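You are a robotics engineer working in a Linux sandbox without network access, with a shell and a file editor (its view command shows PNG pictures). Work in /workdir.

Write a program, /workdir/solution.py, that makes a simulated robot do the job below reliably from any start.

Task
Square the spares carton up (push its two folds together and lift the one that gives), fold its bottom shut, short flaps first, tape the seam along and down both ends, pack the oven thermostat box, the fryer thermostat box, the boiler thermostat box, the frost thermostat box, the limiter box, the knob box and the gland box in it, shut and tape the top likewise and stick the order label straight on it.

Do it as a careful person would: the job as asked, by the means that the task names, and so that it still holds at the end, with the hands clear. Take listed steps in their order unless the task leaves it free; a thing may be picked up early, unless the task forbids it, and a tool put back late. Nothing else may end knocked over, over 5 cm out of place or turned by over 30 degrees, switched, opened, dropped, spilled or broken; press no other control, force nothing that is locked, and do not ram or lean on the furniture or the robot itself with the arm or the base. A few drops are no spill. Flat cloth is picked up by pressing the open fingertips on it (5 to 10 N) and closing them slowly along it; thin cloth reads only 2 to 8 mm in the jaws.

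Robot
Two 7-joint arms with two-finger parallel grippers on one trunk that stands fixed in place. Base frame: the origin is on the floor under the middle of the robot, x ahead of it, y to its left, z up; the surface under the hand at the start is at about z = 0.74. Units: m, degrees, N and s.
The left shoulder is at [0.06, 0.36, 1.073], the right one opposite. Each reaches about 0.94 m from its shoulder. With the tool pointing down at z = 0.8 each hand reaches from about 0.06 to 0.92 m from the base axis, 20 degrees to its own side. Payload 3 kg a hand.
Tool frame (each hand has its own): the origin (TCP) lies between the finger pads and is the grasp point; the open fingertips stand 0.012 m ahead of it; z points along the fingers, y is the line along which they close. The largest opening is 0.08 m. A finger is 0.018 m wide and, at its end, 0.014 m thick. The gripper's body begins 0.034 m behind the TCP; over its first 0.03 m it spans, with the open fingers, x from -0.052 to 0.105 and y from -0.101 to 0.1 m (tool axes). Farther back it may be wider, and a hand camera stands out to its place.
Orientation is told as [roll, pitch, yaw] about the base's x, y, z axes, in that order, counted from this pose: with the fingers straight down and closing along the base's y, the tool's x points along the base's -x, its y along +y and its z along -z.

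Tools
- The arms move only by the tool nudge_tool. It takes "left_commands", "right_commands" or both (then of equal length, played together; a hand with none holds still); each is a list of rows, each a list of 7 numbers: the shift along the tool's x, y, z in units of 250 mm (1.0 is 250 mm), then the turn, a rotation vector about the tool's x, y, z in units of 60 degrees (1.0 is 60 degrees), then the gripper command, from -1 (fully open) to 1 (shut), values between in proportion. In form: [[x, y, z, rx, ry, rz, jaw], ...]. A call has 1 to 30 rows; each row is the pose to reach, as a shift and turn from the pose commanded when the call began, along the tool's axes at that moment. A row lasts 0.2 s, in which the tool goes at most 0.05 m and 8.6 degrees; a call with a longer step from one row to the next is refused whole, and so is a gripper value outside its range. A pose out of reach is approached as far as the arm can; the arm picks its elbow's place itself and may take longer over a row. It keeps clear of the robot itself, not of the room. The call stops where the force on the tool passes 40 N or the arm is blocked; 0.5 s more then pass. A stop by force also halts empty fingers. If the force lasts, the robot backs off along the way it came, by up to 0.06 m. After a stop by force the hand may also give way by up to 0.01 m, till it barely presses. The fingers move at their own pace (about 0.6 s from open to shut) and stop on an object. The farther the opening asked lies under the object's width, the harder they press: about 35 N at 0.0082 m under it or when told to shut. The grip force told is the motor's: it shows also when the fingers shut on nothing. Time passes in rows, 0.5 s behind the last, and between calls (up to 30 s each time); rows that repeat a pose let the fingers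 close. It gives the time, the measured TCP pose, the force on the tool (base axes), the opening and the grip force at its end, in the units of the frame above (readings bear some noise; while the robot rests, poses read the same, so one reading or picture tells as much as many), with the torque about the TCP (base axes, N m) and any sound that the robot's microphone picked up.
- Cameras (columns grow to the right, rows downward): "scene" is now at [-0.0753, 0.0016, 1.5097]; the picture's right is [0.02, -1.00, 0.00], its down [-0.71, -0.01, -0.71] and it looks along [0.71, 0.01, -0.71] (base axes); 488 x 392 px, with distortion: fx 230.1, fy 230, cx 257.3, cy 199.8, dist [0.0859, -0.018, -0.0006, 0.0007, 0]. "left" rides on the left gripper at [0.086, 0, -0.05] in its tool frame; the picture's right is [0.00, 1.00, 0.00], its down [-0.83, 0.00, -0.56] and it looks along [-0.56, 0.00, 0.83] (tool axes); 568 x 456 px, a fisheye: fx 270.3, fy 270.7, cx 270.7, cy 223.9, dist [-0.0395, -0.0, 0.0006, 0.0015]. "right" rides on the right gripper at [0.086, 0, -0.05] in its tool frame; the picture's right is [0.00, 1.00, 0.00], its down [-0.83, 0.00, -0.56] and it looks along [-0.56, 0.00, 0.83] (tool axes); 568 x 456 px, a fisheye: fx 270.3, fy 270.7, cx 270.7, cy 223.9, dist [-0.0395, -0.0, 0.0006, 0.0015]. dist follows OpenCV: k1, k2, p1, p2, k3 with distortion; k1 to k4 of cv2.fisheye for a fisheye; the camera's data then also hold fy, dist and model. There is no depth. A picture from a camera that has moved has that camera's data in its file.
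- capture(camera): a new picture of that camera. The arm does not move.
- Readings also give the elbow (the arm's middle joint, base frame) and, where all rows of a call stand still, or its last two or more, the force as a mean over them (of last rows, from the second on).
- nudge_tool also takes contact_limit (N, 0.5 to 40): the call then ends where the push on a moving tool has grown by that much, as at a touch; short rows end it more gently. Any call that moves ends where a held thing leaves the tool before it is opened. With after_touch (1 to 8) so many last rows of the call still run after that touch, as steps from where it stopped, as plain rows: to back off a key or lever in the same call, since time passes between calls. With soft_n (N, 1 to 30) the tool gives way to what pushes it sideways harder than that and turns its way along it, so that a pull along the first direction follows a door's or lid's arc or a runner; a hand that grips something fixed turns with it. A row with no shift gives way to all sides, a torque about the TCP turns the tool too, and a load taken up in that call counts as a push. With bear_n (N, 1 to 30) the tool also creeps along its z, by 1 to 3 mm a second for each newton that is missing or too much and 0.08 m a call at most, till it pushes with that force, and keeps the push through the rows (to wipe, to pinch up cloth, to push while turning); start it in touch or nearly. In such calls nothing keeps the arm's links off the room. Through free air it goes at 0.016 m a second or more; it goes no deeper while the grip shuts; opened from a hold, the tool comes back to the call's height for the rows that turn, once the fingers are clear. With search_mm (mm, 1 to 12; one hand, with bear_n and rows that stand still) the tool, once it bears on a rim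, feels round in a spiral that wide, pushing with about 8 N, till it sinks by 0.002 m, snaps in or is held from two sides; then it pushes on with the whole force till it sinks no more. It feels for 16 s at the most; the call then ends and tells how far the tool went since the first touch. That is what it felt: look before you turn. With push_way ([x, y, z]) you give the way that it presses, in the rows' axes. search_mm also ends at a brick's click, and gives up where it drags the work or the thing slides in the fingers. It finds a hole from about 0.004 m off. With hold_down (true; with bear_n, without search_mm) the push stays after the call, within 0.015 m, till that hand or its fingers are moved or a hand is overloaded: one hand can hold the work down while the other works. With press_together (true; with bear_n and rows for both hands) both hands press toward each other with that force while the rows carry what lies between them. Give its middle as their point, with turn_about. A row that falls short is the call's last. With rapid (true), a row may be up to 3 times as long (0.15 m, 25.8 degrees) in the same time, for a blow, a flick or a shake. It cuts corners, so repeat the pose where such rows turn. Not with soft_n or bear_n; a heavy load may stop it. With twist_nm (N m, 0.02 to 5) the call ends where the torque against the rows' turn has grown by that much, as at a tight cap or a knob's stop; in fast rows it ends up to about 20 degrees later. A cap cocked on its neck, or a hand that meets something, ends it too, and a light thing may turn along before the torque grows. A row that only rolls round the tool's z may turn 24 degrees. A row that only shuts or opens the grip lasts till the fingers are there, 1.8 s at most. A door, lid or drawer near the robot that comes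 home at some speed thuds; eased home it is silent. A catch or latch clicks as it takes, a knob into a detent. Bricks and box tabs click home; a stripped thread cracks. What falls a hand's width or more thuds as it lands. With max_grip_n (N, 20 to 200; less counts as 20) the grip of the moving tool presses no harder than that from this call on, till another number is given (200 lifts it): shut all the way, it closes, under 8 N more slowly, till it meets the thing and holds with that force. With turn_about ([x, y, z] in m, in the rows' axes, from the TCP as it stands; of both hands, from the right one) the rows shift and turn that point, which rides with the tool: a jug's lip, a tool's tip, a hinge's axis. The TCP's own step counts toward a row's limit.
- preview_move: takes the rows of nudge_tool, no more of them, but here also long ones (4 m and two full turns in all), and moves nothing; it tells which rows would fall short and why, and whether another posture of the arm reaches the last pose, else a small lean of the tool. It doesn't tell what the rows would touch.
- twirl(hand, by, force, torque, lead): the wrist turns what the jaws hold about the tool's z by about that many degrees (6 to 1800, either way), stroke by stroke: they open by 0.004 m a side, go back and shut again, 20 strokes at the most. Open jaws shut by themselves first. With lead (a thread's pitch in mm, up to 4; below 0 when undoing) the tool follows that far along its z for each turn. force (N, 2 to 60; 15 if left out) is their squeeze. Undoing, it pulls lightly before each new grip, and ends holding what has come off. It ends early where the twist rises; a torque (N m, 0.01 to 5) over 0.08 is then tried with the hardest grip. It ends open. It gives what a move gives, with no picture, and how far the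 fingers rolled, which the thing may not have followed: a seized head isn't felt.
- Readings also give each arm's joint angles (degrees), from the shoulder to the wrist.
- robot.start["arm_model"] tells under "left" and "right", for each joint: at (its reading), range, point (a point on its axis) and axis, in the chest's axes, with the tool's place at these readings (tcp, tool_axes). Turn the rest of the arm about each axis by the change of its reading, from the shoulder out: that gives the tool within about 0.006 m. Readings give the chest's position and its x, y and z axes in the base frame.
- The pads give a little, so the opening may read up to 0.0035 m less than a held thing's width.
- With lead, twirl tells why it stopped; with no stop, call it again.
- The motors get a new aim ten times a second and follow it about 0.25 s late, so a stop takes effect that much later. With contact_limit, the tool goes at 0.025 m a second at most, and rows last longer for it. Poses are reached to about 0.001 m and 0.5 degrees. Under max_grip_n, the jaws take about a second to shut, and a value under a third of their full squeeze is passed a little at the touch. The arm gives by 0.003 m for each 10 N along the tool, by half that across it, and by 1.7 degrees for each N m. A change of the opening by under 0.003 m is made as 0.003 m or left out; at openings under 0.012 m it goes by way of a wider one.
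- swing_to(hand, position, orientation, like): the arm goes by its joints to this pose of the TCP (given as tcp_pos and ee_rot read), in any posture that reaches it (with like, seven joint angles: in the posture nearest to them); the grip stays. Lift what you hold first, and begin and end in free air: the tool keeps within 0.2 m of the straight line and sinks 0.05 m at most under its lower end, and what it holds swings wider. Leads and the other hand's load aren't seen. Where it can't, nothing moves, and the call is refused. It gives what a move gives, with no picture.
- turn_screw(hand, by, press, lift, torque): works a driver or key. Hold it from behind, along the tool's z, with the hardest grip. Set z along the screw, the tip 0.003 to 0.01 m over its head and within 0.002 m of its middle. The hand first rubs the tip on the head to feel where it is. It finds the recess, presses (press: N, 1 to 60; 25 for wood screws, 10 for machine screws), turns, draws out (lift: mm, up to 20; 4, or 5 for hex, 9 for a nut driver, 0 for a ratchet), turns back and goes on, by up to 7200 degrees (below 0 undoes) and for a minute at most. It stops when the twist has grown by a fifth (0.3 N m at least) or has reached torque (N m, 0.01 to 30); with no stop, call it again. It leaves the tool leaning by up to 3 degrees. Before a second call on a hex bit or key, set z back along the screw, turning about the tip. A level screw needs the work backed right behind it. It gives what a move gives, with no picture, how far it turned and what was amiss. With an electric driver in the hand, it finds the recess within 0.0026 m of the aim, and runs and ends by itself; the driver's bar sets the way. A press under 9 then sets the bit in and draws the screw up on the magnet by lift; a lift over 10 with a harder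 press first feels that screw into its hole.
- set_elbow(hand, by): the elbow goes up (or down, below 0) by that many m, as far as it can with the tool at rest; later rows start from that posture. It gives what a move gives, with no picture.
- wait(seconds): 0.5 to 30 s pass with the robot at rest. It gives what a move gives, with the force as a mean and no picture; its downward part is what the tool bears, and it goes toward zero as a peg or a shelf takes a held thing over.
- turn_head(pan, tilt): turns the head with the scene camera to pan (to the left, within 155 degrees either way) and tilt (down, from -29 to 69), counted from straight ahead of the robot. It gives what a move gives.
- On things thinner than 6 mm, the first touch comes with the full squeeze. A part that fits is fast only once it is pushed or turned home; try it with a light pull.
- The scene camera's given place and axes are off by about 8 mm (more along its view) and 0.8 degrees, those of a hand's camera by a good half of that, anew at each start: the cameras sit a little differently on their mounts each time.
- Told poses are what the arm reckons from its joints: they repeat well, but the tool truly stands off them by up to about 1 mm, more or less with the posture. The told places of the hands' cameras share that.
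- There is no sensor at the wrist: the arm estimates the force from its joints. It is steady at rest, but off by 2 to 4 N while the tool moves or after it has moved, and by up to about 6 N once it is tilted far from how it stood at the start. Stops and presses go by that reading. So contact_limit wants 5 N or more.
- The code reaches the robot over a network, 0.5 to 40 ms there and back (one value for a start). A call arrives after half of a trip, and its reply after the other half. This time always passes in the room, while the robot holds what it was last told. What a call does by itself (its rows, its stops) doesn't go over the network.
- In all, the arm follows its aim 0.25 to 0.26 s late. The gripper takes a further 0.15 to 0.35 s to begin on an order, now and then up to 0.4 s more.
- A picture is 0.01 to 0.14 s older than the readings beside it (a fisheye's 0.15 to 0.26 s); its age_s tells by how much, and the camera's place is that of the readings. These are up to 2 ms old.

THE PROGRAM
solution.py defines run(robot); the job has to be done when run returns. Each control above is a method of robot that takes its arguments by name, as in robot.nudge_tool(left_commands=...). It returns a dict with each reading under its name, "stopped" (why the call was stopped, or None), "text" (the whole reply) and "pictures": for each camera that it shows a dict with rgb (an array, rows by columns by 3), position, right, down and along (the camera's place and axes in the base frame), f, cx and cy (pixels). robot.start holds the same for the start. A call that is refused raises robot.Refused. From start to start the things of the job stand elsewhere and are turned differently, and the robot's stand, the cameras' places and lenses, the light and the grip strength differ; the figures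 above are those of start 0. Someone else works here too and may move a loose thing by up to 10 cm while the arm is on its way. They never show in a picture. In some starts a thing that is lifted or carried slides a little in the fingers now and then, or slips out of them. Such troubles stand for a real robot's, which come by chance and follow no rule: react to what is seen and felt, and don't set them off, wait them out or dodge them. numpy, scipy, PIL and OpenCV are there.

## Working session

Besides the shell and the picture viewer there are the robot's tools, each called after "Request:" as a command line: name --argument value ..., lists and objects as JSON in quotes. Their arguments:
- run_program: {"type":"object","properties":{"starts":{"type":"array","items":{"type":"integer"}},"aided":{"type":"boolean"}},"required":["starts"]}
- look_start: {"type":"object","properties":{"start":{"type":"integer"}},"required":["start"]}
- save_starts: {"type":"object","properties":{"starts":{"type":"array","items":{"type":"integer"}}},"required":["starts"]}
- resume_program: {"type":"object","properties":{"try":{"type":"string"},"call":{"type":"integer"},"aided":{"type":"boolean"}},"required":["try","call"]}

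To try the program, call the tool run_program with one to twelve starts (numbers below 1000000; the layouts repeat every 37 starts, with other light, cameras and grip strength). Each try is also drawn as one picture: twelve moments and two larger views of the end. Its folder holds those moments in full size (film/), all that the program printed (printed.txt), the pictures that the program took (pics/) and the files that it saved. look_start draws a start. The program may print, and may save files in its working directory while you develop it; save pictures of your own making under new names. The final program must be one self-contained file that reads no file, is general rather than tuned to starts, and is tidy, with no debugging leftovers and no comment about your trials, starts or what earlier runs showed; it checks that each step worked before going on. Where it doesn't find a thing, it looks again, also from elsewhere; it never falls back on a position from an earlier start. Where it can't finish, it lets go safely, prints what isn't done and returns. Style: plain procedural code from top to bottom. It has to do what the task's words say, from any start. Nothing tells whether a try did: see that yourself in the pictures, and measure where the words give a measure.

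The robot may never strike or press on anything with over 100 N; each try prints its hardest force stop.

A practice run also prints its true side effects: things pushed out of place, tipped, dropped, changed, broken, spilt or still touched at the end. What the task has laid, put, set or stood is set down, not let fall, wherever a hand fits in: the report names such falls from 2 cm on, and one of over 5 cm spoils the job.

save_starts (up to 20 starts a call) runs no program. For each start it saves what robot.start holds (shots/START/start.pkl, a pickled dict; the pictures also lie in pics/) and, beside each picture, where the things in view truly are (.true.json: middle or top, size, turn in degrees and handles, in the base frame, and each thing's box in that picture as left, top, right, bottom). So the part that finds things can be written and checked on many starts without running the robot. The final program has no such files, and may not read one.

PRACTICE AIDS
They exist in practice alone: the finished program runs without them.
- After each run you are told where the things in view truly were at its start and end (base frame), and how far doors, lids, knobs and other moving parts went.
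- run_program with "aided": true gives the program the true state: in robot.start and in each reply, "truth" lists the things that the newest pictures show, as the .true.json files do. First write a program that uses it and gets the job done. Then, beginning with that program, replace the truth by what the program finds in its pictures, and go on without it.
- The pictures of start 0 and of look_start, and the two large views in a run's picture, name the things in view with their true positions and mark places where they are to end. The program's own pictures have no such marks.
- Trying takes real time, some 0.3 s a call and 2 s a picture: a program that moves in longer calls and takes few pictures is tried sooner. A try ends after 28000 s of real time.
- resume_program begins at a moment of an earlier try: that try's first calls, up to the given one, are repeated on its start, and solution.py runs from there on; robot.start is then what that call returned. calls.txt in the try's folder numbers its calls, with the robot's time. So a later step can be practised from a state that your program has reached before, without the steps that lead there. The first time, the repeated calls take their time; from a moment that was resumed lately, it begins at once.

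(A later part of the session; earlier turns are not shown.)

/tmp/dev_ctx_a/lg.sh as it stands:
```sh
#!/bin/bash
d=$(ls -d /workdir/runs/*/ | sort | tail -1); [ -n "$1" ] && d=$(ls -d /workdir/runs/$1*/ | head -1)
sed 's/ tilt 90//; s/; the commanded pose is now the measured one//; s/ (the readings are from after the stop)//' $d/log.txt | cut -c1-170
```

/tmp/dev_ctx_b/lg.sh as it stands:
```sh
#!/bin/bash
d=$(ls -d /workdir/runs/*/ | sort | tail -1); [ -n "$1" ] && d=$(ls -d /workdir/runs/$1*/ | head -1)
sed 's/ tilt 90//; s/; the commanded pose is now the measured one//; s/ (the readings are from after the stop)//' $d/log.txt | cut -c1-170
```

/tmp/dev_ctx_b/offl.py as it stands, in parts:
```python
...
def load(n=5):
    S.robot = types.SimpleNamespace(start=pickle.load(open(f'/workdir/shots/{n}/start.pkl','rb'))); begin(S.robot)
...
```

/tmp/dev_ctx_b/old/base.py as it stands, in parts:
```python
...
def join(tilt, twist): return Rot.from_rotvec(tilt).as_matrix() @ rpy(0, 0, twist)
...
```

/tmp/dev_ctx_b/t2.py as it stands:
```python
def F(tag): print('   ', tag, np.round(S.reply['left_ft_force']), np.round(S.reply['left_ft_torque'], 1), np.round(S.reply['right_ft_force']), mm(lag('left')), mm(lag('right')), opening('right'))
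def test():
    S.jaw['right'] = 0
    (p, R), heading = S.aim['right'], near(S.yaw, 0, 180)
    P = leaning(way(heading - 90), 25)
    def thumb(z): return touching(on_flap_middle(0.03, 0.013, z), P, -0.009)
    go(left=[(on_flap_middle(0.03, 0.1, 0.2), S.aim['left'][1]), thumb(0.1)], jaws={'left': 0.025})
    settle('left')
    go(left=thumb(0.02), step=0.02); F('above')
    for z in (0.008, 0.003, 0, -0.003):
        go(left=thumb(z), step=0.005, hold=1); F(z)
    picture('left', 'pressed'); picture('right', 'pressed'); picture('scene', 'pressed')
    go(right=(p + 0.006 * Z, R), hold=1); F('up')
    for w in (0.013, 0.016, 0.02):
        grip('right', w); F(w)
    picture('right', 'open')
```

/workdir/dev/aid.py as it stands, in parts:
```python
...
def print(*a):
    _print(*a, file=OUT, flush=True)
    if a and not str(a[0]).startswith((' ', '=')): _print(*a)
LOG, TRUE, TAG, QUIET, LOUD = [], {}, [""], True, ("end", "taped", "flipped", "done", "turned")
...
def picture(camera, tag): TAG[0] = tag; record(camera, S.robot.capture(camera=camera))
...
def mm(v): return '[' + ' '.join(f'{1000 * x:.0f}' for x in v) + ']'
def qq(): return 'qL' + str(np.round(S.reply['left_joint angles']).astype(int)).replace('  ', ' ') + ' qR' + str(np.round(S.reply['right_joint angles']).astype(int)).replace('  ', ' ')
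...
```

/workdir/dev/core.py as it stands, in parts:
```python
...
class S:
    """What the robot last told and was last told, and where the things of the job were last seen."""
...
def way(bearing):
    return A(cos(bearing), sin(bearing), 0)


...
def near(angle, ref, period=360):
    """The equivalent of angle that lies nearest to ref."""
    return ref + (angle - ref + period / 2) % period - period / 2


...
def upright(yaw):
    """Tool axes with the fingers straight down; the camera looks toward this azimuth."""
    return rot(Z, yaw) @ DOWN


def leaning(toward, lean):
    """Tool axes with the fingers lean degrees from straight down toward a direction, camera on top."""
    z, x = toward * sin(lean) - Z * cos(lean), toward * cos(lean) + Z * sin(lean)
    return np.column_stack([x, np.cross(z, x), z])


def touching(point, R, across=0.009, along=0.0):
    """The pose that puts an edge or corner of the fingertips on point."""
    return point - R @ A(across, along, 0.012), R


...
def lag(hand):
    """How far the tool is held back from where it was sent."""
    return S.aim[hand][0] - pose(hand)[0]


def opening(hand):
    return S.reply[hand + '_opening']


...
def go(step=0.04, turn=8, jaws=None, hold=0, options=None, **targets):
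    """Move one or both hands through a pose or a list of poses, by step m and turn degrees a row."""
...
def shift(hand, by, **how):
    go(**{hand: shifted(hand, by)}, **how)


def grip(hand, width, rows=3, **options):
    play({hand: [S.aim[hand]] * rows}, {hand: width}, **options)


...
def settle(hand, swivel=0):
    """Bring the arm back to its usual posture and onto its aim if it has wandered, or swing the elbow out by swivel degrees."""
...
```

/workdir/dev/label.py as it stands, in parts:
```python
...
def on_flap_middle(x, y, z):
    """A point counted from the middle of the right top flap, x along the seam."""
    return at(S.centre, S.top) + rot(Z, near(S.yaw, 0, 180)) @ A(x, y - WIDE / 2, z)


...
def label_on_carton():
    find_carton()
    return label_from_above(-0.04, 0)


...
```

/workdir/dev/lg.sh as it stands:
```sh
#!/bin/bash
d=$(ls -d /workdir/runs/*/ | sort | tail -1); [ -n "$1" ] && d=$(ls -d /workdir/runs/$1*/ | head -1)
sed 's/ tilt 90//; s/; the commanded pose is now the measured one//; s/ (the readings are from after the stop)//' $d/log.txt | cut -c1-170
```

```bash
cd /workdir/dev; cat x.py; cat m.py; cat t2.py; grep -n "def lb" -A22 aid.py; grep -n "def finale" -A25 aid.py; grep -n "def dev_stage" -A30 aid.py; grep -n "def truth" -A15 aid.py
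```

```text
#!/usr/bin/env python3
# x.py RUN LOGINDEX|stage:N CALL testfile : dev build that runs test() from a call, with the state of a log entry
import sys, pickle, glob
run, idx, call, tf = sys.argv[1:5]; d = sorted(glob.glob(f'/workdir/runs/{run}*/'), key=len)[0]
st = pickle.load(open(d + 'stages.pkl', 'rb'))[int(idx[6:])][1] if idx.startswith('stage') else pickle.dumps(pickle.load(open(d + 'log.pkl', 'rb'))[int(idx)]['state'])
src = ''.join(open('/workdir/dev/' + f + '.py').read() for f in 'core aid vision see job pack gun label steps'.split()) + open(tf).read()
src += f'''
FROM, UNTIL, PATIENCE = 0, 9, 4
def run(robot):
    begin(Count(robot, {call}))
    for k, v in pickle.loads({st!r}).items(): setattr(S, k, v)
    S.boxes = {{k: Block(*b) for k, b in S.boxes.items()}}
    try: test()
    except SystemExit: pass
    except Trouble as e: print('TROUBLE', e, [f'{{f.name}}:{{f.lineno}}' for f in traceback.extract_tb(e.__traceback__)][1:]); picture('scene', 'trouble')
    finally: dump()
'''
open('/workdir/solution.py', 'w').write(src); compile(src, 'solution', 'exec')
#!/usr/bin/env python3
# m.py [RUN FROM [UNTIL [PATIENCE]]] : dev build, resuming at a stage of an earlier run ('-' = from the start)
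import sys, pickle, glob
a = sys.argv[1:] + [None] * 4; FROM, UNTIL, PAT = int(a[1] or 0), int(a[2] or 9), int(a[3] or 4); CALL, STATE = 0, None
if a[0] and a[0] != '-':
    CALL, STATE = pickle.load(open(sorted(glob.glob(f'/workdir/runs/{a[0]}*/stages.pkl'), key=len)[0], 'rb'))[FROM]; print('call', CALL)
src = ''.join(open('/workdir/dev/' + f + '.py').read() for f in 'core aid vision see job pack gun label steps main'.split())
open('/workdir/solution.py', 'w').write(src + f'FROM, UNTIL, PATIENCE, CALL, STATE = {FROM}, {UNTIL}, {PAT}, {CALL}, {STATE!r}\n')
compile(src, 'solution', 'exec')
def test():
    S.jaw['right'] = 0; S.armed = True
    print(qq(), mm(pose('right')[0]))
    p, R = S.aim['right']; now = A(*S.reply['right_joint angles'])
    def swing(p, R, like):
        try:
            S.reply = S.robot.swing_to(hand='right', position=p.tolist(), orientation=Rot.from_matrix(R @ DOWN).as_euler('xyz', degrees=True).tolist(), **({} if like is None else {'like': like.tolist()}))
            print('ok', S.reply['stopped'], qq(), mm(pose('right')[0])); picture('scene', 'x'); return True
        except S.robot.Refused as e: print('refused', e)
    j = posture('right', p, R)
    P = np.array([pose_at('right', now + t * (j - now))[0] for t in np.linspace(0, 1, 11)]); print(np.round(P, 2))
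    if swing(p, R, j): return
    for q, T in ((A(0.42, -0.48, 1.1), R), (A(0.42, -0.48, 1.1), DOWN), (A(0.5, -0.3, 1.2), DOWN)):
        j = posture('right', q, T); print(np.round(j))
        P = np.array([pose_at('right', now + t * (j - now))[0] for t in np.linspace(0, 1, 6)]); print(np.round(P, 2))
        if swing(q, T, j): return
71:def lb(tag):
72-    pass
73-def finale():
74-    TRUE.clear(); picture('scene', 'final')
75-    over('left', at(S.centre + A(0.2, 0.1, 0), 0), upright(-30), height=1.0); picture('left', 'final'); park()
76-    if aided():
77-        c, yaw, th = true_carton(); t = TRUE.get('order label') or next((x for e in LOG[::-1] for x in e['truth'] if x['name'] == 'order label'))
78-        print('   FINAL label', mm(rot(Z, -near(yaw, 0, 180)) @ (t['centre'] - c)), near(t['yaw'] - 90 - yaw, 0, 180), t['tilt'], 'troubles', getattr(S, 'troubles', 0), 't', round(S.reply['clock']), 'calls', S.robot.n)
79-class Count:
80-    def __init__(s, robot, n): s.r, s.n = robot, n
81-    def __getattr__(s, k):
82-        v = getattr(s.r, k)
83-        if k in ('start', 'Refused'): return v
84-        def f(**a):
85-            out = v(**a); s.n += 1; return out
86-        return f
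87-KEYS = ('gains', 'mounts', 'corner', 'flat', 'spot', 'centre', 'yaw', 'top', 'gun', 'label', 'boxes', 'piles', 'home', 'armed')
88-def state():
89-    import copy
90-    d = {k: copy.deepcopy(getattr(S, k)) for k in KEYS}; d['boxes'] = {k: tuple(b) for k, b in d['boxes'].items()}; return d
91-STAGES = {}
92-def dev_stage(index):
93-    if index == FROM and STATE:
73:def finale():
74-    TRUE.clear(); picture('scene', 'final')
75-    over('left', at(S.centre + A(0.2, 0.1, 0), 0), upright(-30), height=1.0); picture('left', 'final'); park()
76-    if aided():
77-        c, yaw, th = true_carton(); t = TRUE.get('order label') or next((x for e in LOG[::-1] for x in e['truth'] if x['name'] == 'order label'))
78-        print('   FINAL label', mm(rot(Z, -near(yaw, 0, 180)) @ (t['centre'] - c)), near(t['yaw'] - 90 - yaw, 0, 180), t['tilt'], 'troubles', getattr(S, 'troubles', 0), 't', round(S.reply['clock']), 'calls', S.robot.n)
79-class Count:
80-    def __init__(s, robot, n): s.r, s.n = robot, n
81-    def __getattr__(s, k):
82-        v = getattr(s.r, k)
83-        if k in ('start', 'Refused'): return v
84-        def f(**a):
85-            out = v(**a); s.n += 1; return out
86-        return f
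87-KEYS = ('gains', 'mounts', 'corner', 'flat', 'spot', 'centre', 'yaw', 'top', 'gun', 'label', 'boxes', 'piles', 'home', 'armed')
88-def state():
89-    import copy
90-    d = {k: copy.deepcopy(getattr(S, k)) for k in KEYS}; d['boxes'] = {k: tuple(b) for k, b in d['boxes'].items()}; return d
91-STAGES = {}
92-def dev_stage(index):
93-    if index == FROM and STATE:
94-        for k, v in pickle.loads(STATE).items(): setattr(S, k, v)
95-        S.boxes = {k: Block(*b) for k, b in S.boxes.items()}
96-    if FROM <= index <= UNTIL:
97-        print('==', index, STEPS[index][0], 'call', S.robot.n, 't', round(S.reply['clock'])); STAGES[index] = S.robot.n, pickle.dumps(state()); pickle.dump(STAGES, open('stages.pkl', 'wb'))
98-    return FROM <= index < UNTIL
92:def dev_stage(index):
93-    if index == FROM and STATE:
94-        for k, v in pickle.loads(STATE).items(): setattr(S, k, v)
95-        S.boxes = {k: Block(*b) for k, b in S.boxes.items()}
96-    if FROM <= index <= UNTIL:
97-        print('==', index, STEPS[index][0], 'call', S.robot.n, 't', round(S.reply['clock'])); STAGES[index] = S.robot.n, pickle.dumps(state()); pickle.dump(STAGES, open('stages.pkl', 'wb'))
98-    return FROM <= index < UNTIL
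99-def dev_trouble(e):
100-    print('   TROUBLE call', S.robot.n, 't', round(S.reply['clock']), [f'{f.name}:{f.lineno}' for f in traceback.extract_tb(e.__traceback__)][1:-2], qq()); picture('scene', 'trouble')
101-    S.troubles = getattr(S, 'troubles', 0) + 1
102-    if S.troubles > PATIENCE: raise SystemExit
103-def tails():
104-    stand_back(0.17 * X); picture('left', 'far'); stand_back(-0.2 * X); picture('left', 'near')
```

```bash
cd /workdir/dev; cat core.py
```

```text
from collections import namedtuple
from contextlib import suppress
from itertools import product
from types import SimpleNamespace

import cv2
import numpy as np
from scipy.ndimage import correlate1d
from scipy.optimize import least_squares
from scipy.spatial.transform import Rotation as Rot

X, Y, Z = np.eye(3)
DOWN = np.diag([-1.0, 1.0, -1.0])  # tool axes with the fingers down, closing along y
SIDE = {'left': 1, 'right': -1}
SHOULDER = {hand: 0.06 * X + 0.36 * side * Y for hand, side in SIDE.items()}  # seen from above
TABLE, ABOVE = 0.74, 1.0  # heights of the table and for carrying

LONG, WIDE, CARD, FLAP = 0.120, 0.085, 0.004, 0.085  # the carton: half its inside length and width, thickness, length of a flap
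BOTTOM_UP, TOP_UP = 0.929, 0.845  # height of its shut upper face, either way up
HUB = np.array([0.0775, 0.0263, 0])  # the middle of the tape gun's roll, from the place of its grip
LABEL_Z = 0.815  # height of the label on its feeder
BOXES = {'oven thermostat': ('red', 0.052, 0.074, 0.040), 'fryer thermostat': ('yellow', 0.052, 0.074, 0.040),
         'boiler thermostat': ('blue', 0.052, 0.074, 0.040), 'frost thermostat': ('green', 0.052, 0.074, 0.040),
         'limiter': ('orange', 0.046, 0.060, 0.036), 'knob': ('white', 0.048, 0.050, 0.042), 'gland': ('purple', 0.046, 0.060, 0.030)}
Block = namedtuple('Block', 'centre yaw size')  # stands on the table; size[0] lies along yaw


class Trouble(Exception):
    """A step did not work."""


class S:
    """What the robot last told and was last told, and where the things of the job were last seen."""
    robot = reply = None
    aim, jaw, mounts, gains, heard = {}, {}, {}, {}, ''
    corner = flat = spot = centre = yaw = top = gun = home = label = None
    boxes, piles, armed = {}, [], False


# ---------------------------------------------------------------- geometry

def A(*v):
    return np.array(v, float)


def unit(v):
    return np.asarray(v, float) / np.linalg.norm(v)


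def sin(deg):
    return np.sin(np.radians(deg))


def cos(deg):
    return np.cos(np.radians(deg))


def way(bearing):
    return A(cos(bearing), sin(bearing), 0)


def azimuth(v):
    return np.degrees(np.arctan2(v[1], v[0]))


def near(angle, ref, period=360):
    """The equivalent of angle that lies nearest to ref."""
    return ref + (angle - ref + period / 2) % period - period / 2


def rot(axis, deg):
    return Rot.from_rotvec(unit(axis) * np.radians(deg)).as_matrix()


def at(p, z):
    return A(p[0], p[1], z)


def upright(yaw):
    """Tool axes with the fingers straight down; the camera looks toward this azimuth."""
    return rot(Z, yaw) @ DOWN


def leaning(toward, lean):
    """Tool axes with the fingers lean degrees from straight down toward a direction, camera on top."""
    z, x = toward * sin(lean) - Z * cos(lean), toward * cos(lean) + Z * sin(lean)
    return np.column_stack([x, np.cross(z, x), z])


def touching(point, R, across=0.009, along=0.0):
    """The pose that puts an edge or corner of the fingertips on point."""
    return point - R @ A(across, along, 0.012), R


def split(hand, R):
    """Tilt (a rotation vector) and twist (degrees, within the wrist's range) of a hand."""
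    axis = np.cross(-Z, R[:, 2])
    size = np.linalg.norm(axis)
    tilt = axis / size * np.arctan2(size, -R[2, 2]) if size > 1e-9 else np.zeros(3)
    twist = azimuth((Rot.from_rotvec(-tilt).as_matrix() @ R @ DOWN)[:, 0])
    return tilt, near(twist, -SIDE[hand] * (55 if R[2, 2] < -0.52 else 20))


# ---------------------------------------------------------------- arms

def pose(hand):
    turn = Rot.from_euler('xyz', S.reply[hand + '_ee_rot'], degrees=True).as_matrix()
    return A(*S.reply[hand + '_tcp_pos']), turn @ DOWN


def lag(hand):
    """How far the tool is held back from where it was sent."""
    return S.aim[hand][0] - pose(hand)[0]


def opening(hand):
    return S.reply[hand + '_opening']


def begin(robot):
    S.robot, S.reply = robot, robot.start
    for hand in SIDE:
        S.aim[hand], S.jaw[hand] = pose(hand), opening(hand)
    S.mounts, S.gains, S.boxes, S.piles, S.top, S.home, S.armed = {}, {}, {}, [0] * 4, None, None, False


def play(paths, jaws=None, **options):
    """Run a list of poses (and an opening, or a list of them) per hand."""
    count = len(next(iter(paths.values())))
    widths = {hand: np.broadcast_to((jaws or {}).get(hand, S.jaw[hand]), count) for hand in paths}
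    wide = any(Rot.from_matrix(S.aim[hand][1].T @ R).magnitude() > 2.6 for hand in paths for _, R in paths[hand])
    size = 20 if wide else 30
    for first in range(0, count, size):
        part, rows = slice(first, first + size), {}
        for hand, path in paths.items():
            p0, R0 = S.aim[hand]
            rows[hand + '_commands'] = [
                [*(R0.T @ (p - p0) / 0.25).tolist(), *(Rot.from_matrix(R0.T @ R).as_rotvec(degrees=True) / 60).tolist(),
                 float(np.clip(1 - width / 0.04, -1, 1))] for (p, R), width in zip(path[part], widths[hand][part])]
            S.jaw[hand] = widths[hand][part][-1]
        S.reply = S.robot.nudge_tool(**rows, **options)
        lines = S.reply['text'].split('\n')
        S.heard += ''.join(line for line in lines if line.startswith('heard'))
        halt = S.reply['stopped'] or ('a pose is out of reach' if 'hand out of reach' in S.reply['text'] else None)
        for hand, path in paths.items():
            S.aim[hand] = pose(hand) if halt else path[part][-1]
        if halt and 'left the tool' in halt:
            S.reply = S.robot.wait(seconds=1.5)  # the emptied jaws take a moment to shut
        need(not halt, halt)


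def go(step=0.04, turn=8, jaws=None, hold=0, options=None, **targets):
    """Move one or both hands through a pose or a list of poses, by step m and turn degrees a row."""
    targets = {hand: t if isinstance(t, list) else [t] for hand, t in targets.items()}
    paths = {hand: [S.aim[hand]] for hand in targets}
    for leg in zip(*targets.values()):
        legs, rows = {}, 1
        for hand, (p1, R1) in zip(targets, leg):
            p0, R0 = paths[hand][-1]
            (t0, w0), (t1, w1) = split(hand, R0), split(hand, R1)
            legs[hand] = np.r_[p0, t0, w0], np.r_[p1, t1, w1]
            rows = max(rows, np.linalg.norm(p1 - p0) / step, (np.degrees(np.linalg.norm(t1 - t0)) + abs(w1 - w0)) / turn)
        for hand, (a, b) in legs.items():
            for v in np.linspace(a, b, int(np.ceil(rows - 1e-6)) + 1)[1:]:
                paths[hand].append((v[:3], Rot.from_rotvec(v[3:6]).as_matrix() @ upright(v[6])))
    play({hand: path[1:] + path[-1:] * hold for hand, path in paths.items()}, jaws, **(options or {}))


def both(poses, jaw=None, **how):
    """Move both hands through poses(hand)."""
    go(left=poses('left'), right=poses('right'), jaws=None if jaw is None else dict.fromkeys(SIDE, jaw), **how)


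def shifted(hand, by):
    return S.aim[hand][0] + by, S.aim[hand][1]


def shift(hand, by, **how):
    go(**{hand: shifted(hand, by)}, **how)


def grip(hand, width, rows=3, **options):
    play({hand: [S.aim[hand]] * rows}, {hand: width}, **options)


def need(fact, otherwise):
    if not fact:
        raise Trouble(otherwise)


def pose_at(hand, joints):
    """The tool's pose at these joint angles."""
    model = S.robot.start['arm_model'][hand]
    turns = Rot.from_rotvec(np.radians(joints - A(*model['at']))[:, None] * np.array(model['axis'])).as_matrix()
    R, p = np.eye(3), np.zeros(3)
    for turn, point in zip(turns, np.array(model['point'])):
        R, p = R @ turn, p + R @ (point - turn @ point)
    return R @ model['tcp'] + p + S.robot.start['chest position'], R @ np.array(model['tool_axes']).T


def posture(hand, p, R, swivel=0):
    """Joint angles for a pose with the elbow up and clear of the joints' ends, or None."""
    low, high = np.array(S.robot.start['arm_model'][hand]['range']).T
    side, (tilt, twist) = SIDE[hand], split(hand, R)
    bearing = -side * azimuth(p - SHOULDER[hand])
    guess = A(bearing, 25, 0, 110, -side * np.degrees(tilt[0]), 55, bearing + side * twist)

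    def error(q):
        p1, R1 = pose_at(hand, q)
        cramped = np.maximum(0, 20 - np.minimum(q - low, high - q))
        return np.r_[1000 * (p - p1), 300 * Rot.from_matrix(R @ R1.T).as_rotvec(), 0.01 * (q[2] - swivel), 0.03 * cramped]

    found = least_squares(error, np.clip(guess, low + 4, high - 4), bounds=(low + 3, high - 3), max_nfev=40)
    return found.x if np.linalg.norm(found.fun[:6]) < 1 else None


def settle(hand, swivel=0):
    """Bring the arm back to its usual posture and onto its aim if it has wandered, or swing the elbow out by swivel degrees."""
    (p, R), now = S.aim[hand], A(*S.reply[hand + '_joint angles'])
    joints = posture(hand, p, R, swivel)
    wandered = joints is not None and np.abs(joints - now).max() > (10 if swivel else 35)
    if wandered or (S.jaw[hand] > 0 and np.linalg.norm(lag(hand)) > 0.0015):
        print('   settle', hand, wandered and (np.round(now), np.round(joints)), mm(lag(hand)))  #DEV
        try:
            S.reply = S.robot.swing_to(hand=hand, position=p.tolist(), like=(joints if wandered else now).tolist(),
                                       orientation=Rot.from_matrix(R @ DOWN).as_euler('xyz', degrees=True).tolist())
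        except S.robot.Refused:
            S.reply = S.robot.set_elbow(hand=hand, by=0.3)
            print('   refused', qq(), mm(lag(hand)))  #DEV
        S.aim[hand] = pose(hand) if S.reply['stopped'] else (p, R)


def elbows_up(*hands):
    """Leaning a hand swings its elbow out until forearm and hand line up; this brings it back with the tool at rest."""
    for hand in hands or SIDE:
        if abs(S.reply[hand + '_joint angles'][2]) > 25:
            S.reply = S.robot.set_elbow(hand=hand, by=0.3)
            print('   elbow', hand, S.reply['stopped'], qq(), mm(lag(hand)))  #DEV


def drawn_in(hand, p, height):
    """The place at this height above p, or as near to it as the arm reaches."""
    arm = at(p, 0) - SHOULDER[hand]
    return at(SHOULDER[hand] + arm * min(1, 0.74 / np.linalg.norm(arm)), height)


def rising(hand, height):
    p, R = S.aim[hand]
    return [(at(p, max(p[2], 0.88)), R), (drawn_in(hand, p, max(p[2], height)), R)]


def over(hand, p, R, width=None, swivel=0, height=ABOVE):
    """Rise, cross over to above p and turn the hand on the way."""
    go(**{hand: rising(hand, height) + [(drawn_in(hand, p, height), R)]}, jaws={hand: width} if width else None)
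    settle(hand, swivel)


def park():
    both(lambda hand: rising(hand, 1.1) + [(A(0.42, 0.48 * SIDE[hand], 1.1), DOWN)], jaw=0.08)
    for hand in SIDE:
        settle(hand)


def inward(hand, line=Y):
    """The direction along line that leads from this hand's side to the middle."""
    return -SIDE[hand] * line * np.sign(line[1])


def stand_back(aside=0.0):
    """Both hands rise and go to the sides of the working spot, looking at it."""
    def path(hand):
        p, R = S.aim[hand]
        rest, high = at(S.spot + aside, 1.0) - 0.33 * inward(hand), max(p[2], 1.0)
        return [(at(p, high), R), (at(rest, high), leaning(inward(hand), 78)), (rest, leaning(inward(hand), 78))]

    both(path, jaw=0.08, hold=1)
    for hand in SIDE:
        settle(hand)
```

```bash
cd /workdir/dev; sed -n 1,70p aid.py | cut -c1-220; python3 - <<'E'
import pickle
L=pickle.load(open('/workdir/runs/142_start446/log.pkl','rb'))
print(len(L)); 
for i,e in enumerate(L[-45:]): print(len(L)-45+i, {k:v for k,v in e.items() if k in('n','call','tag','camera')}, list(e.keys()) if i==0 else '')
E
```

```text
import pickle, traceback
OUT = open('log.txt', 'w')
_print = print
def print(*a):
    _print(*a, file=OUT, flush=True)
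    if a and not str(a[0]).startswith((' ', '=')): _print(*a)
LOG, TRUE, TAG, QUIET, LOUD = [], {}, [""], True, ("end", "taped", "flipped", "done", "turned")
def aided(): return 'truth' in S.robot.start
def record(camera, reply):
    import sys
    t = reply.get('truth') or []
    if isinstance(t, dict): t = t.get('things', t)
    if getattr(S, 'stamp', None) != round(S.reply['clock'], 1): TRUE.clear(); S.stamp = round(S.reply['clock'], 1)
    TRUE.update({x['name']: x for x in t}); f = sys._getframe(2)
    while f.f_code.co_name in ('look', 'look_down', 'label_from_above', '<listcomp>'): f = f.f_back
    LOG.append({'cam': camera, 'tag': TAG[0] or f.f_code.co_name, 'pic': reply['pictures'][camera], 'truth': t, 'pose': {h: pose(h) for h in SIDE}, 'open': {h: opening(h) for h in SIDE}, 'state': state(), 'call': S.robot
def picture(camera, tag): TAG[0] = tag; record(camera, S.robot.capture(camera=camera))
def dump(): pickle.dump(LOG, open('log.pkl', 'wb'))
def mm(v): return '[' + ' '.join(f'{1000 * x:.0f}' for x in v) + ']'
def qq(): return 'qL' + str(np.round(S.reply['left_joint angles']).astype(int)).replace('  ', ' ') + ' qR' + str(np.round(S.reply['right_joint angles']).astype(int)).replace('  ', ' ')
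def angles():
    a = {''.join(w[0] for w in n[14:].split()): t['now'] for n, t in TRUE.items() if n.startswith('spares carton') and 'now' in t}
    a['th'] = a.get('lw') or a.get('rw') or 180 - a.get('bw', 180)
    return a
def st(tag, which=''):
    if QUIET and tag not in LOUD: return
    TRUE.clear(); picture('scene', tag)
    g = lambda v: '[' + ' '.join(f'{x:.0f}' for x in v) + ']'
    a = angles(); c = TRUE.get('spares carton inside', {}); f = TRUE.get('spares carton', {})
    print('  ', tag, 'F', g(S.reply['left_ft_force']), g(S.reply['right_ft_force']), 'lag', mm(lag('left')), mm(lag('right')), f"th={a['th']:.0f}",
          ' '.join(f'{k}={a[k]:.0f}' for k in ([n + which + 'f' for n in 'lrfb'] if which else []) if k in a), mm(c.get('top', f.get('centre', []))), c.get('yaw', f.get('yaw')))
def true_carton():
    th = angles()['th'] or 90
    if 'spares carton inside' in TRUE:
        c = TRUE['spares carton inside']; up = 1 if c['top'][2] > 0.85 else -1; u = way(c['yaw']); n = up * np.cross(Z, u)
        return at(A(*c['top']) - 0.085 * n + 0.085 * (cos(th) * u + sin(th) * n), 0), c['yaw'], th
    c = TRUE['spares carton']; up = 1 if c['centre'][2] > 0.84 else -1; u = way(c['yaw']); n = up * np.cross(Z, u)
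    return at(A(*c['centre']) + 0.002 * n + 0.085 * (cos(th) * u + sin(th) * n), 0), c['yaw'], th
def chk_carton(f):
    out = f'   carton {mm(S.centre[:2] - S.spot[:2])} {near(S.yaw, 45, 180):.1f} sk{f.values[3]:.0f} {f.share:.2f}'
    if 'spares carton inside' in TRUE or 'spares carton' in TRUE:
        c, yaw, th = true_carton(); out += f' err {mm(S.centre[:2] - c[:2])} {near(S.yaw - yaw, 0, 180):.1f}'
    print(out)
def chk_flat():
    c = TRUE.get('spares carton inside'); out = f'   flat {mm(S.flat[:2])} {S.flat[2]:.1f}'
    if c: u = way(c['yaw']); out += f" err {mm(S.flat[:2] - (A(*c['top']) + 0.045 * np.cross(Z, u) + 0.085 * u)[:2])} {S.flat[2] - c['yaw']:.1f}"
    print(out)
def chk_flaps(an):
    a = angles(); print('   flaps', np.round(an), {k: round(v) for k, v in a.items() if k[1:] == 'bt'[S.top < 0.9] + 'f'})
def chk_box(name, share, b, tol):
    t = TRUE.get(name + ' box')
    if b is None: print('   BOX', name, 'none'); return
    d, a = (b.centre[:2] - t['centre'][:2], near(b.yaw - t['yaw'], 0, 90 if name == 'knob' else 180)) if t else (np.zeros(2), 0)
    if share < 0.7 or np.abs(d).max() > tol or abs(a) > 3 or b.size != BOXES[name][1:]: print('   BOX', name, f'{share:.2f}', mm(b.centre[:2]), 'err', mm(d), f'{a:.0f}', b.size != BOXES[name][1:], t and t['tilt'], len(LO
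def chk_gun(f):
    t = TRUE.get('red tape gun'); print('   gun', mm(f.values[:2]), f'{f.values[2]:.1f} {f.share:.2f}', t and ('err ' + mm(f.values[:2] - (A(*t['centre']) + rot(Z, t['yaw']) @ A(-0.042, -0.017, 0))[:2]) + f" {f.values[2]
def chk_label(f):
    t = TRUE.get('order label'); print('   label', mm(f.values[:2]), f'{f.values[2]:.1f} {f.share:.2f}', t and ('err ' + mm(f.values[:2] - t['centre'][:2]) + f" {near(f.values[2] - t['yaw'] - 90, 0, 180):.1f}"))
def snap(tag, cam):
    if not aided(): return
    TRUE.clear(); picture(cam, tag); gun_truth(tag)
def gun_truth(tag):
    t = TRUE.get('red tape gun'); p, R = pose('right')
    if t and tag.startswith('gun'): print('  ', tag, mm(BRACE @ R.T @ (t['centre'] - p)), t['yaw'], t['tilt'], opening('right'))
def show_boxes():
    if len(S.boxes) in (0, 3):
        TRUE.clear(); picture('left', 'inside')
        print('  ', ' '.join(f"{k[:3]}{mm(t['centre'] - S.centre)}{near(t['yaw'], 90, 180):.0f}/{t['tilt']}" for k, t in TRUE.items() if k.endswith(' box') and np.linalg.norm(at(t['centre'], 0) - S.centre) < 0.14))
134
89 {'tag': 'find_carton', 'call': 410} ['cam', 'tag', 'pic', 'truth', 'pose', 'open', 'state', 'call']
90 {'tag': 'find_carton', 'call': 413} 
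91 {'tag': 'find_carton', 'call': 413} 
92 {'tag': 'turned', 'call': 419} 
93 {'tag': 'find_carton', 'call': 422} 
94 {'tag': 'find_carton', 'call': 422} 
95 {'tag': 'find_gun', 'call': 425} 
96 {'tag': 'gun gripped', 'call': 430} 
97 {'tag': 'tape', 'call': 436} 
98 {'tag': 'taped', 'call': 469} 
99 {'tag': 'gun back', 'call': 473} 
100 {'tag': 'find_gun', 'call': 479} 
101 {'tag': 'find_carton', 'call': 482} 
102 {'tag': 'find_carton', 'call': 482} 
103 {'tag': 'end_is_taped', 'call': 487} 
104 {'tag': 'end_is_taped', 'call': 491} 
105 {'tag': 'find_carton', 'call': 494} 
106 {'tag': 'find_carton', 'call': 494} 
107 {'tag': 'label_on_carton', 'call': 497} 
108 {'tag': 'label_on_carton', 'call': 500} 
109 {'tag': 'find_carton', 'call': 503} 
110 {'tag': 'find_carton', 'call': 503} 
111 {'tag': 'take_label', 'call': 506} 
112 {'tag': 'lay_label', 'call': 517} 
113 {'tag': 'find_carton', 'call': 531} 
114 {'tag': 'find_carton', 'call': 531} 
115 {'tag': 'label_on_carton', 'call': 534} 
116 {'tag': 'find_carton', 'call': 542} 
117 {'tag': 'find_carton', 'call': 542} 
118 {'tag': 'label_on_carton', 'call': 545} 
119 {'tag': 'trouble', 'call': 547} 
120 {'tag': 'find_carton', 'call': 554} 
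121 {'tag': 'find_carton', 'call': 554} 
122 {'tag': 'label_on_carton', 'call': 557} 
123 {'tag': 'find_carton', 'call': 565} 
124 {'tag': 'find_carton', 'call': 565} 
125 {'tag': 'label_on_carton', 'call': 568} 
126 {'tag': 'trouble', 'call': 570} 
127 {'tag': 'find_carton', 'call': 578} 
128 {'tag': 'find_carton', 'call': 578} 
129 {'tag': 'label_on_carton', 'call': 581} 
130 {'tag': 'find_carton', 'call': 589} 
131 {'tag': 'find_carton', 'call': 589} 
132 {'tag': 'label_on_carton', 'call': 592} 
133 {'tag': 'trouble', 'call': 594} 
```

```bash
cd /workdir/dev; mkdir -p old/142; cp *.py old/142/; cat > t3.py <<'E'
def tr(tag):
    TRUE.clear(); picture('left', tag)
    if 'order label' not in TRUE: picture('scene', tag)
    t = TRUE.get('order label'); g = lambda v: '[' + ' '.join(f'{x:.1f}' for x in v) + ']'
    print('  ', tag, t and (mm(t['centre']), near(t['yaw'] - 90, 0, 180), t['tilt']), 'lag', mm(lag('left')), mm(lag('right')), 'F', g(S.reply['left_ft_force']), g(S.reply['right_ft_force']), opening('right'), S.heard); S.heard = ''
def test():
    S.jaw['right'] = 0
    S.aim['right'] = (S.aim['right'][0] - 0.0 * Z, S.aim['right'][1])
    (p, R), heading = S.aim['right'], near(S.yaw, 0, 180)
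    P = leaning(way(heading - 90), 25)
    def thumb(z):
        return touching(on_flap_middle(0.03, 0.013, z), P, -0.009)
    tr('laid'); print(TRUE.get('order label'))
    go(left=[(on_flap_middle(0.03, 0.1, 0.2), S.aim['left'][1]), thumb(0.1)], jaws={'left': 0.025})
    settle('left')
    go(left=thumb(0.02), step=0.02); tr('20')
    for z in (0.009, 0.005, 0.001, -0.003):
        if lag('left')[2] > -0.003:
            go(left=thumb(z), step=0.005, hold=1); tr(str(z))
    grip('right', 0.013); tr('13')
    go(right=(p + 0.006 * Z, R), jaws={'right': 0.02}, hold=3); tr('20up')
    go(left=thumb(-0.003), step=0.005, hold=1); tr('pressed')
    for b in (0.012, 0.024, 0.036):
        go(right=(p + 0.008 * Z - b * R[:, 2], R), step=0.004); tr('back')
    go(right=[(p + up * Z - back * R[:, 2], R) for up, back in ((0.04, 0.06), (0.14, 0.16))], step=0.03); tr('away')
    shift('left', 0.03 * Z, step=0.01); tr('up')
E
./x.py 142_start446 112 517 t3.py
```

```text
(no output)
```

Request:
resume_program --try "142_start446" --call 517 --aided true

```text
start 446: the program ran to its end; ended at 1009 s after 26 calls; force stops 0; side effects: none; picture: runs/143_start446/film.png
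truly, at the start (base frame, m): spares carton middle [0.583, 0.099, 0.742], turned -86.0 degrees; oven thermostat box middle [0.821, 0.362, 0.76], turned -31.0 degrees; spares carton inside top [0.538, 0.096, 0.828], turned -86.0 degrees; fryer thermostat box middle [0.65, 0.484, 0.76], turned -33.0 degrees; boiler thermostat box middle [0.695, 0.362, 0.76], turned -1.0 degrees; frost thermostat box middle [0.571, 0.318, 0.76], turned 117.0 degrees; limiter box middle [0.529, 0.478, 0.758], turned -30.0 degrees; knob box middle [0.765, 0.271, 0.761], turned 177.0 degrees; gland box middle [0.706, 0.586, 0.755], turned 5.0 degrees; order label middle [0.592, -0.474, 0.815], turned -62.0 degrees; spares carton back top flap middle [0.688, -0.064, 0.752], turned to 0.0 degrees (shut 90.0, open 0.0); spares carton back wall middle [0.594, -0.07, 0.752], turned to 178.0 degrees (shut 90.0, open 0.0); spares carton back bottom flap middle [0.5, -0.077, 0.752], turned to 0.0 degrees (shut 90.0, open 0.0); spares carton front top flap middle [0.676, 0.105, 0.742], turned to 0.0 degrees (shut 90.0, open 0.0); spares carton left top flap middle [0.67, 0.14, 0.749], turned to 0.0 degrees (shut 90.0, open 0.0); spares carton left wall middle [0.58, 0.134, 0.749], turned to 2.0 degrees (shut 90.0, open 0.0)
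truly, at the end (base frame, m): order label middle [0.636, -0.008, 0.845], turned -88.0 degrees; spares carton back top flap middle [0.637, -0.009, 0.843], turned to 90.2 degrees (shut 90.0, open 0.0); spares carton right top flap middle [0.715, 0.036, 0.839], turned to 89.9 degrees (shut 90.0, open 0.0); spares carton front top flap middle [0.636, 0.079, 0.843], turned to 90.2 degrees (shut 90.0, open 0.0); spares carton back wall middle [0.637, -0.052, 0.792], turned to 90.2 degrees (shut 90.0, open 0.0); spares carton left top flap middle [0.557, 0.034, 0.839], turned to 89.9 degrees (shut 90.0, open 0.0); spares carton right wall middle [0.758, 0.036, 0.792], turned to 89.8 degrees (shut 90.0, open 0.0); spares carton left wall middle [0.514, 0.034, 0.792], turned to 89.8 degrees (shut 90.0, open 0.0); red tape gun middle [0.632, -0.27, 0.769], turned -9.0 degrees; carton leaflet middle [1.028, 0.026, 0.873], turned -88.0 degrees; label feeder middle [0.615, -0.462, 0.777], turned -62.0 degrees
truly, parts that move: spares carton back top flap turns from 90 (shut) to 0 (open) degrees: 0 at the start, -24.8 to 90.3 on the way, 90.2 at the end; spares carton back wall turns from 90 (shut) to 0 (open) degrees: 178 at the start, 45 to 178 on the way, 90.2 at the end; spares carton back bottom flap turns from 90 (shut) to 0 (open) degrees: 0 at the start, 0 to 90.3 on the way, 90 at the end; spares carton front top flap turns from 90 (shut) to 0 (open) degrees: 0 at the start, -24.3 to 90.3 on the way, 90.2 at the end; spares carton left top flap turns from 90 (shut) to 0 (open) degrees: 0 at the start, 0 to 99.5 on the way, 89.9 at the end; spares carton left wall turns from 90 (shut) to 0 (open) degrees: 2 at the start, 2 to 135 on the way, 89.8 at the end; spares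 carton left bottom flap turns from 90 (shut) to 0 (open) degrees: 0 at the start, 0 to 99.3 on the way, 89.7 at the end; spares carton front bottom flap turns from 90 (shut) to 0 (open) degrees: 0 at the start, 0 to 90.3 on the way, 90 at the end
{'name': 'order label', 'centre': [0.637, -0.004, 0.859], 'size': [0.076, 0.114, 0.0], 'yaw': -90.0, 'tilt': 15, 'foot_top_z': [0.845, 0.873]}
```

```bash
cd /workdir/dev; ./lg.sh 143_start446
```

```text
   laid ('[637 -4 859]', 0.0, 15) lag [0 0 0] [0 0 0] F [0.9 0.6 3.5] [-2.1 -4.9 11.0] 0.0004 
{'name': 'order label', 'centre': [0.637, -0.004, 0.859], 'size': [0.076, 0.114, 0.0], 'yaw': -90.0, 'tilt': 15, 'foot_top_z': [0.845, 0.873]}
   20 ('[637 -4 859]', 0.0, 15) lag [0 -1 1] [-0 0 0] F [0.4 1.7 3.3] [-2.5 -4.9 11.0] 0.0004 
   0.009 ('[636 -6 861]', 0.0, 32) lag [1 0 0] [-0 0 0] F [-0.1 1.9 3.4] [-1.9 -4.9 11.0] 0.0004 
   0.005 ('[636 -6 862]', 0.0, 34) lag [0 0 -1] [0 -0 0] F [-0.4 -0.4 6.7] [-1.7 -4.6 10.8] 0.0004 
   0.001 ('[636 -6 862]', 0.0, 34) lag [0 1 -5] [0 -0 0] F [-1.8 0.0 12.6] [-1.1 -4.3 10.2] 0.0004 
   13 ('[638 -3 863]', 3.0, 26) lag [1 -0 -0] [-0 -1 -5] F [0.2 0.2 4.6] [-4.8 -5.3 16.8] 0.0112 
   20up ('[638 -4 866]', 3.0, 26) lag [1 -1 -0] [-0 -1 -3] F [-0.6 0.9 4.0] [-1.5 -4.0 19.0] 0.018 
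   pressed ('[638 -4 866]', 2.0, 25) lag [1 -1 -4] [-0 -1 -3] F [-2.5 1.4 10.5] [-1.3 -3.9 18.6] 0.018 
   back ('[637 -7 859]', 2.0, 11) lag [1 -1 -4] [0 -1 4] F [-3.4 1.9 11.1] [-1.0 -4.1 0.3] 0.0204 
   back ('[636 -7 855]', 2.0, 10) lag [1 -1 -4] [0 -1 4] F [-3.9 2.2 11.5] [-1.7 -4.1 0.8] 0.0204 
   back ('[636 -8 848]', 2.0, 8) lag [1 -1 -4] [0 -1 4] F [-3.2 1.9 11.2] [-2.1 -2.9 0.8] 0.0204 
   away ('[636 -8 846]', 2.0, 3) lag [1 -0 -4] [2 -0 4] F [-3.3 2.1 11.1] [-0.3 -1.6 1.3] 0.0204 
   up ('[636 -8 845]', 2.0, 0) lag [1 -0 1] [1 -1 5] F [1.2 1.3 3.0] [-0.5 -1.7 1.7] 0.0204 
```

```bash
cd /workdir/dev; cat > t3h.py <<'E'
def tr(tag):
    TRUE.clear(); picture('left', tag)
    if 'order label' not in TRUE: picture('scene', tag)
    t = TRUE.get('order label'); g = lambda v: '[' + ' '.join(f'{x:.1f}' for x in v) + ']'
    print('', tag, t and (mm(t['centre']), near(t['yaw'] - 90, 0, 180), t['tilt'], t['foot_top_z'][1]), 'lag', mm(lag('left')), mm(lag('right')), 'F', g(S.reply['left_ft_force']), g(S.reply['right_ft_force']), S.heard); S.heard = ''
E
cat t3h.py > t3.py; cat >> t3.py <<'E'
def test():
    S.jaw['right'] = 0
    (p, R), heading = S.aim['right'], near(S.yaw, 0, 180)
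    P = leaning(way(heading - 90), 25)
    def thumb(z, x=0.03, y=0.013):
        return touching(on_flap_middle(x, y, z), P, -0.009)
    go(left=[(on_flap_middle(0.03, 0.1, 0.2), S.aim['left'][1]), thumb(0.1)], jaws={'left': 0.025})
    settle('left')
    for y in (0.025, -0.015):
        go(left=thumb(0.02, 0.067, y), step=0.02)
        go(left=thumb(-0.003, 0.067, y), step=0.005, hold=1); tr('dab')
        go(left=thumb(0.02, 0.067, y), step=0.01)
    tr('dabbed')
    go(left=thumb(0.02), step=0.02)
    for z in (0.009, 0.005, 0.001, -0.003):
        if lag('left')[2] > -0.003:
            go(left=thumb(z), step=0.005, hold=1); tr(str(z))
    grip('right', 0.013); tr('13')
    go(right=(p + 0.006 * Z, R), jaws={'right': 0.02}, hold=3)
    go(left=thumb(-0.003), step=0.005, hold=1); tr('pressed')
    go(right=(p + 0.008 * Z - 0.036 * R[:, 2], R), step=0.004); tr('back')
    go(right=[(p + up * Z - back * R[:, 2], R) for up, back in ((0.04, 0.06), (0.14, 0.16))], step=0.03)
    shift('left', 0.03 * Z, step=0.01); tr('up')
E
./x.py 142_start446 112 517 t3.py
```

```text
(no output)
```

Request:
resume_program --try "142_start446" --call 517 --aided true

```text
start 446: the program ran to its end; ended at 1016 s after 27 calls; force stops 0; side effects: none; picture: runs/144_start446/film.png
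truly, at the start (base frame, m): spares carton middle [0.583, 0.099, 0.742], turned -86.0 degrees; oven thermostat box middle [0.821, 0.362, 0.76], turned -31.0 degrees; spares carton inside top [0.538, 0.096, 0.828], turned -86.0 degrees; fryer thermostat box middle [0.65, 0.484, 0.76], turned -33.0 degrees; boiler thermostat box middle [0.695, 0.362, 0.76], turned -1.0 degrees; frost thermostat box middle [0.571, 0.318, 0.76], turned 117.0 degrees; limiter box middle [0.529, 0.478, 0.758], turned -30.0 degrees; knob box middle [0.765, 0.271, 0.761], turned 177.0 degrees; gland box middle [0.706, 0.586, 0.755], turned 5.0 degrees; order label middle [0.592, -0.474, 0.815], turned -62.0 degrees; spares carton back top flap middle [0.688, -0.064, 0.752], turned to 0.0 degrees (shut 90.0, open 0.0); spares carton back wall middle [0.594, -0.07, 0.752], turned to 178.0 degrees (shut 90.0, open 0.0); spares carton back bottom flap middle [0.5, -0.077, 0.752], turned to 0.0 degrees (shut 90.0, open 0.0); spares carton front top flap middle [0.676, 0.105, 0.742], turned to 0.0 degrees (shut 90.0, open 0.0); spares carton left top flap middle [0.67, 0.14, 0.749], turned to 0.0 degrees (shut 90.0, open 0.0); spares carton left wall middle [0.58, 0.134, 0.749], turned to 2.0 degrees (shut 90.0, open 0.0)
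truly, at the end (base frame, m): order label middle [0.634, -0.008, 0.845], turned -93.0 degrees; spares carton back top flap middle [0.637, -0.009, 0.843], turned to 90.1 degrees (shut 90.0, open 0.0); spares carton right top flap middle [0.715, 0.036, 0.839], turned to 89.9 degrees (shut 90.0, open 0.0); spares carton front top flap middle [0.635, 0.079, 0.843], turned to 90.1 degrees (shut 90.0, open 0.0); spares carton back wall middle [0.637, -0.052, 0.792], turned to 90.2 degrees (shut 90.0, open 0.0); spares carton left top flap middle [0.557, 0.034, 0.839], turned to 89.9 degrees (shut 90.0, open 0.0); spares carton right wall middle [0.758, 0.036, 0.792], turned to 89.8 degrees (shut 90.0, open 0.0); spares carton left wall middle [0.514, 0.034, 0.792], turned to 89.8 degrees (shut 90.0, open 0.0); red tape gun middle [0.632, -0.27, 0.769], turned -9.0 degrees; carton leaflet middle [1.028, 0.026, 0.873], turned -88.0 degrees; label feeder middle [0.615, -0.462, 0.777], turned -62.0 degrees
truly, parts that move: spares carton back top flap turns from 90 (shut) to 0 (open) degrees: 0 at the start, 0 to 90.2 on the way, 90.1 at the end; spares carton back wall turns from 90 (shut) to 0 (open) degrees: 178 at the start, 90.2 to 178 on the way, 90.2 at the end; spares carton back bottom flap turns from 90 (shut) to 0 (open) degrees: 0 at the start, 0 to 0 on the way, 0 at the end; spares carton front top flap turns from 90 (shut) to 0 (open) degrees: 0 at the start, 0 to 90.2 on the way, 90.1 at the end; spares carton left top flap turns from 90 (shut) to 0 (open) degrees: 0 at the start, 0 to 90 on the way, 89.9 at the end; spares carton left wall turns from 90 (shut) to 0 (open) degrees: 2 at the start, 2 to 89.8 on the way, 89.8 at the end; spares carton right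 top flap turns from 90 (shut) to 0 (open) degrees: 90 at the start, 89.9 to 90 on the way, 89.9 at the end; spares carton right wall turns from 90 (shut) to 0 (open) degrees: 89.8 at the start, 89.8 to 89.8 on the way, 89.8 at the end
 dab ('[636 -5 860]', 0.0, 30, 0.875) lag [1 1 -4] [-0 -0 0] F [-3.5 0.0 8.9] [-0.9 -4.3 10.5] 
 dab ('[635 -3 857]', 0.0, 32, 0.87) lag [1 -1 -4] [-0 0 0] F [-2.3 2.1 10.7] [-0.8 -4.3 10.3] 
 dabbed ('[637 -4 859]', 0.0, 15, 0.873) lag [1 -0 1] [-0 0 0] F [0.9 2.0 0.9] [-1.6 -4.5 10.8] 
 0.009 ('[636 -6 861]', 0.0, 31, 0.877) lag [0 -0 0] [-0 0 0] F [0.7 0.8 2.2] [-2.0 -4.9 11.2] 
 0.005 ('[636 -6 862]', 0.0, 33, 0.879) lag [0 0 -2] [-0 -0 0] F [0.7 -0.2 5.8] [-1.6 -4.5 10.7] 
 0.001 ('[636 -6 862]', 0.0, 34, 0.88) lag [-0 0 -5] [0 -0 0] F [-0.6 -1.1 11.0] [-1.1 -4.4 10.3] 
 13 ('[636 -2 863]', 0.0, 27, 0.881) lag [0 -1 -1] [-0 -1 -5] F [1.7 0.1 4.7] [-2.8 -5.2 17.7] 
 pressed ('[636 -4 865]', -3.0, 22, 0.886) lag [0 -1 -4] [-0 -1 -3] F [-1.0 1.1 8.0] [-0.8 -3.6 18.7] 
 back ('[634 -8 847]', -3.0, 6, 0.85) lag [0 -1 -4] [1 -1 3] F [-1.8 1.0 8.7] [-0.6 -2.9 1.4] 
 up ('[634 -8 845]', -3.0, 0, 0.845) lag [0 -1 1] [1 -1 4] F [1.9 0.5 1.2] [-0.4 -2.5 1.8]
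```

```bash
cd /workdir/dev; ./lg.sh $(ls /workdir/runs | tail -1)
```

```text
 dab ('[636 -5 860]', 0.0, 30, 0.875) lag [1 1 -4] [-0 -0 0] F [-3.5 0.0 8.9] [-0.9 -4.3 10.5] 
 dab ('[635 -3 857]', 0.0, 32, 0.87) lag [1 -1 -4] [-0 0 0] F [-2.3 2.1 10.7] [-0.8 -4.3 10.3] 
 dabbed ('[637 -4 859]', 0.0, 15, 0.873) lag [1 -0 1] [-0 0 0] F [0.9 2.0 0.9] [-1.6 -4.5 10.8] 
 0.009 ('[636 -6 861]', 0.0, 31, 0.877) lag [0 -0 0] [-0 0 0] F [0.7 0.8 2.2] [-2.0 -4.9 11.2] 
 0.005 ('[636 -6 862]', 0.0, 33, 0.879) lag [0 0 -2] [-0 -0 0] F [0.7 -0.2 5.8] [-1.6 -4.5 10.7] 
 0.001 ('[636 -6 862]', 0.0, 34, 0.88) lag [-0 0 -5] [0 -0 0] F [-0.6 -1.1 11.0] [-1.1 -4.4 10.3] 
 13 ('[636 -2 863]', 0.0, 27, 0.881) lag [0 -1 -1] [-0 -1 -5] F [1.7 0.1 4.7] [-2.8 -5.2 17.7] 
 pressed ('[636 -4 865]', -3.0, 22, 0.886) lag [0 -1 -4] [-0 -1 -3] F [-1.0 1.1 8.0] [-0.8 -3.6 18.7] 
 back ('[634 -8 847]', -3.0, 6, 0.85) lag [0 -1 -4] [1 -1 3] F [-1.8 1.0 8.7] [-0.6 -2.9 1.4] 
 up ('[634 -8 845]', -3.0, 0, 0.845) lag [0 -1 1] [1 -1 4] F [1.9 0.5 1.2] [-0.4 -2.5 1.8] 
```

```bash
cd /workdir/dev; cat t3h.py > t3.py; cat >> t3.py <<'E'
def test():
    S.jaw['right'] = 0
    (p, R), heading = S.aim['right'], near(S.yaw, 0, 180)
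    def thumb(z):
        return on_flap_middle(0.05, 0.004, z + 0.012), upright(heading - 180)
    go(left=[(on_flap_middle(0.05, 0.06, 0.22), upright(heading - 180)), thumb(0.1)], jaws={'left': 0.036})
    settle('left'); print(qq())
    go(left=thumb(0.02), step=0.02)
    go(left=thumb(-0.003), step=0.005, hold=1); tr('hold'); picture('scene', 'hold')
    grip('right', 0.013); tr('13')
    go(right=(p + 0.006 * Z, R), jaws={'right': 0.02}, hold=3); tr('20')
    go(right=(p + 0.008 * Z - 0.036 * R[:, 2], R), step=0.004); tr('back')
    go(right=[(p + up * Z - back * R[:, 2], R) for up, back in ((0.04, 0.06), (0.14, 0.16))], step=0.03); tr('away')
    shift('left', 0.03 * Z, step=0.01); tr('up')
    print(label_on_carton()); tr('end')
E
./x.py 142_start446 112 517 t3.py
```

```text
(no output)
```

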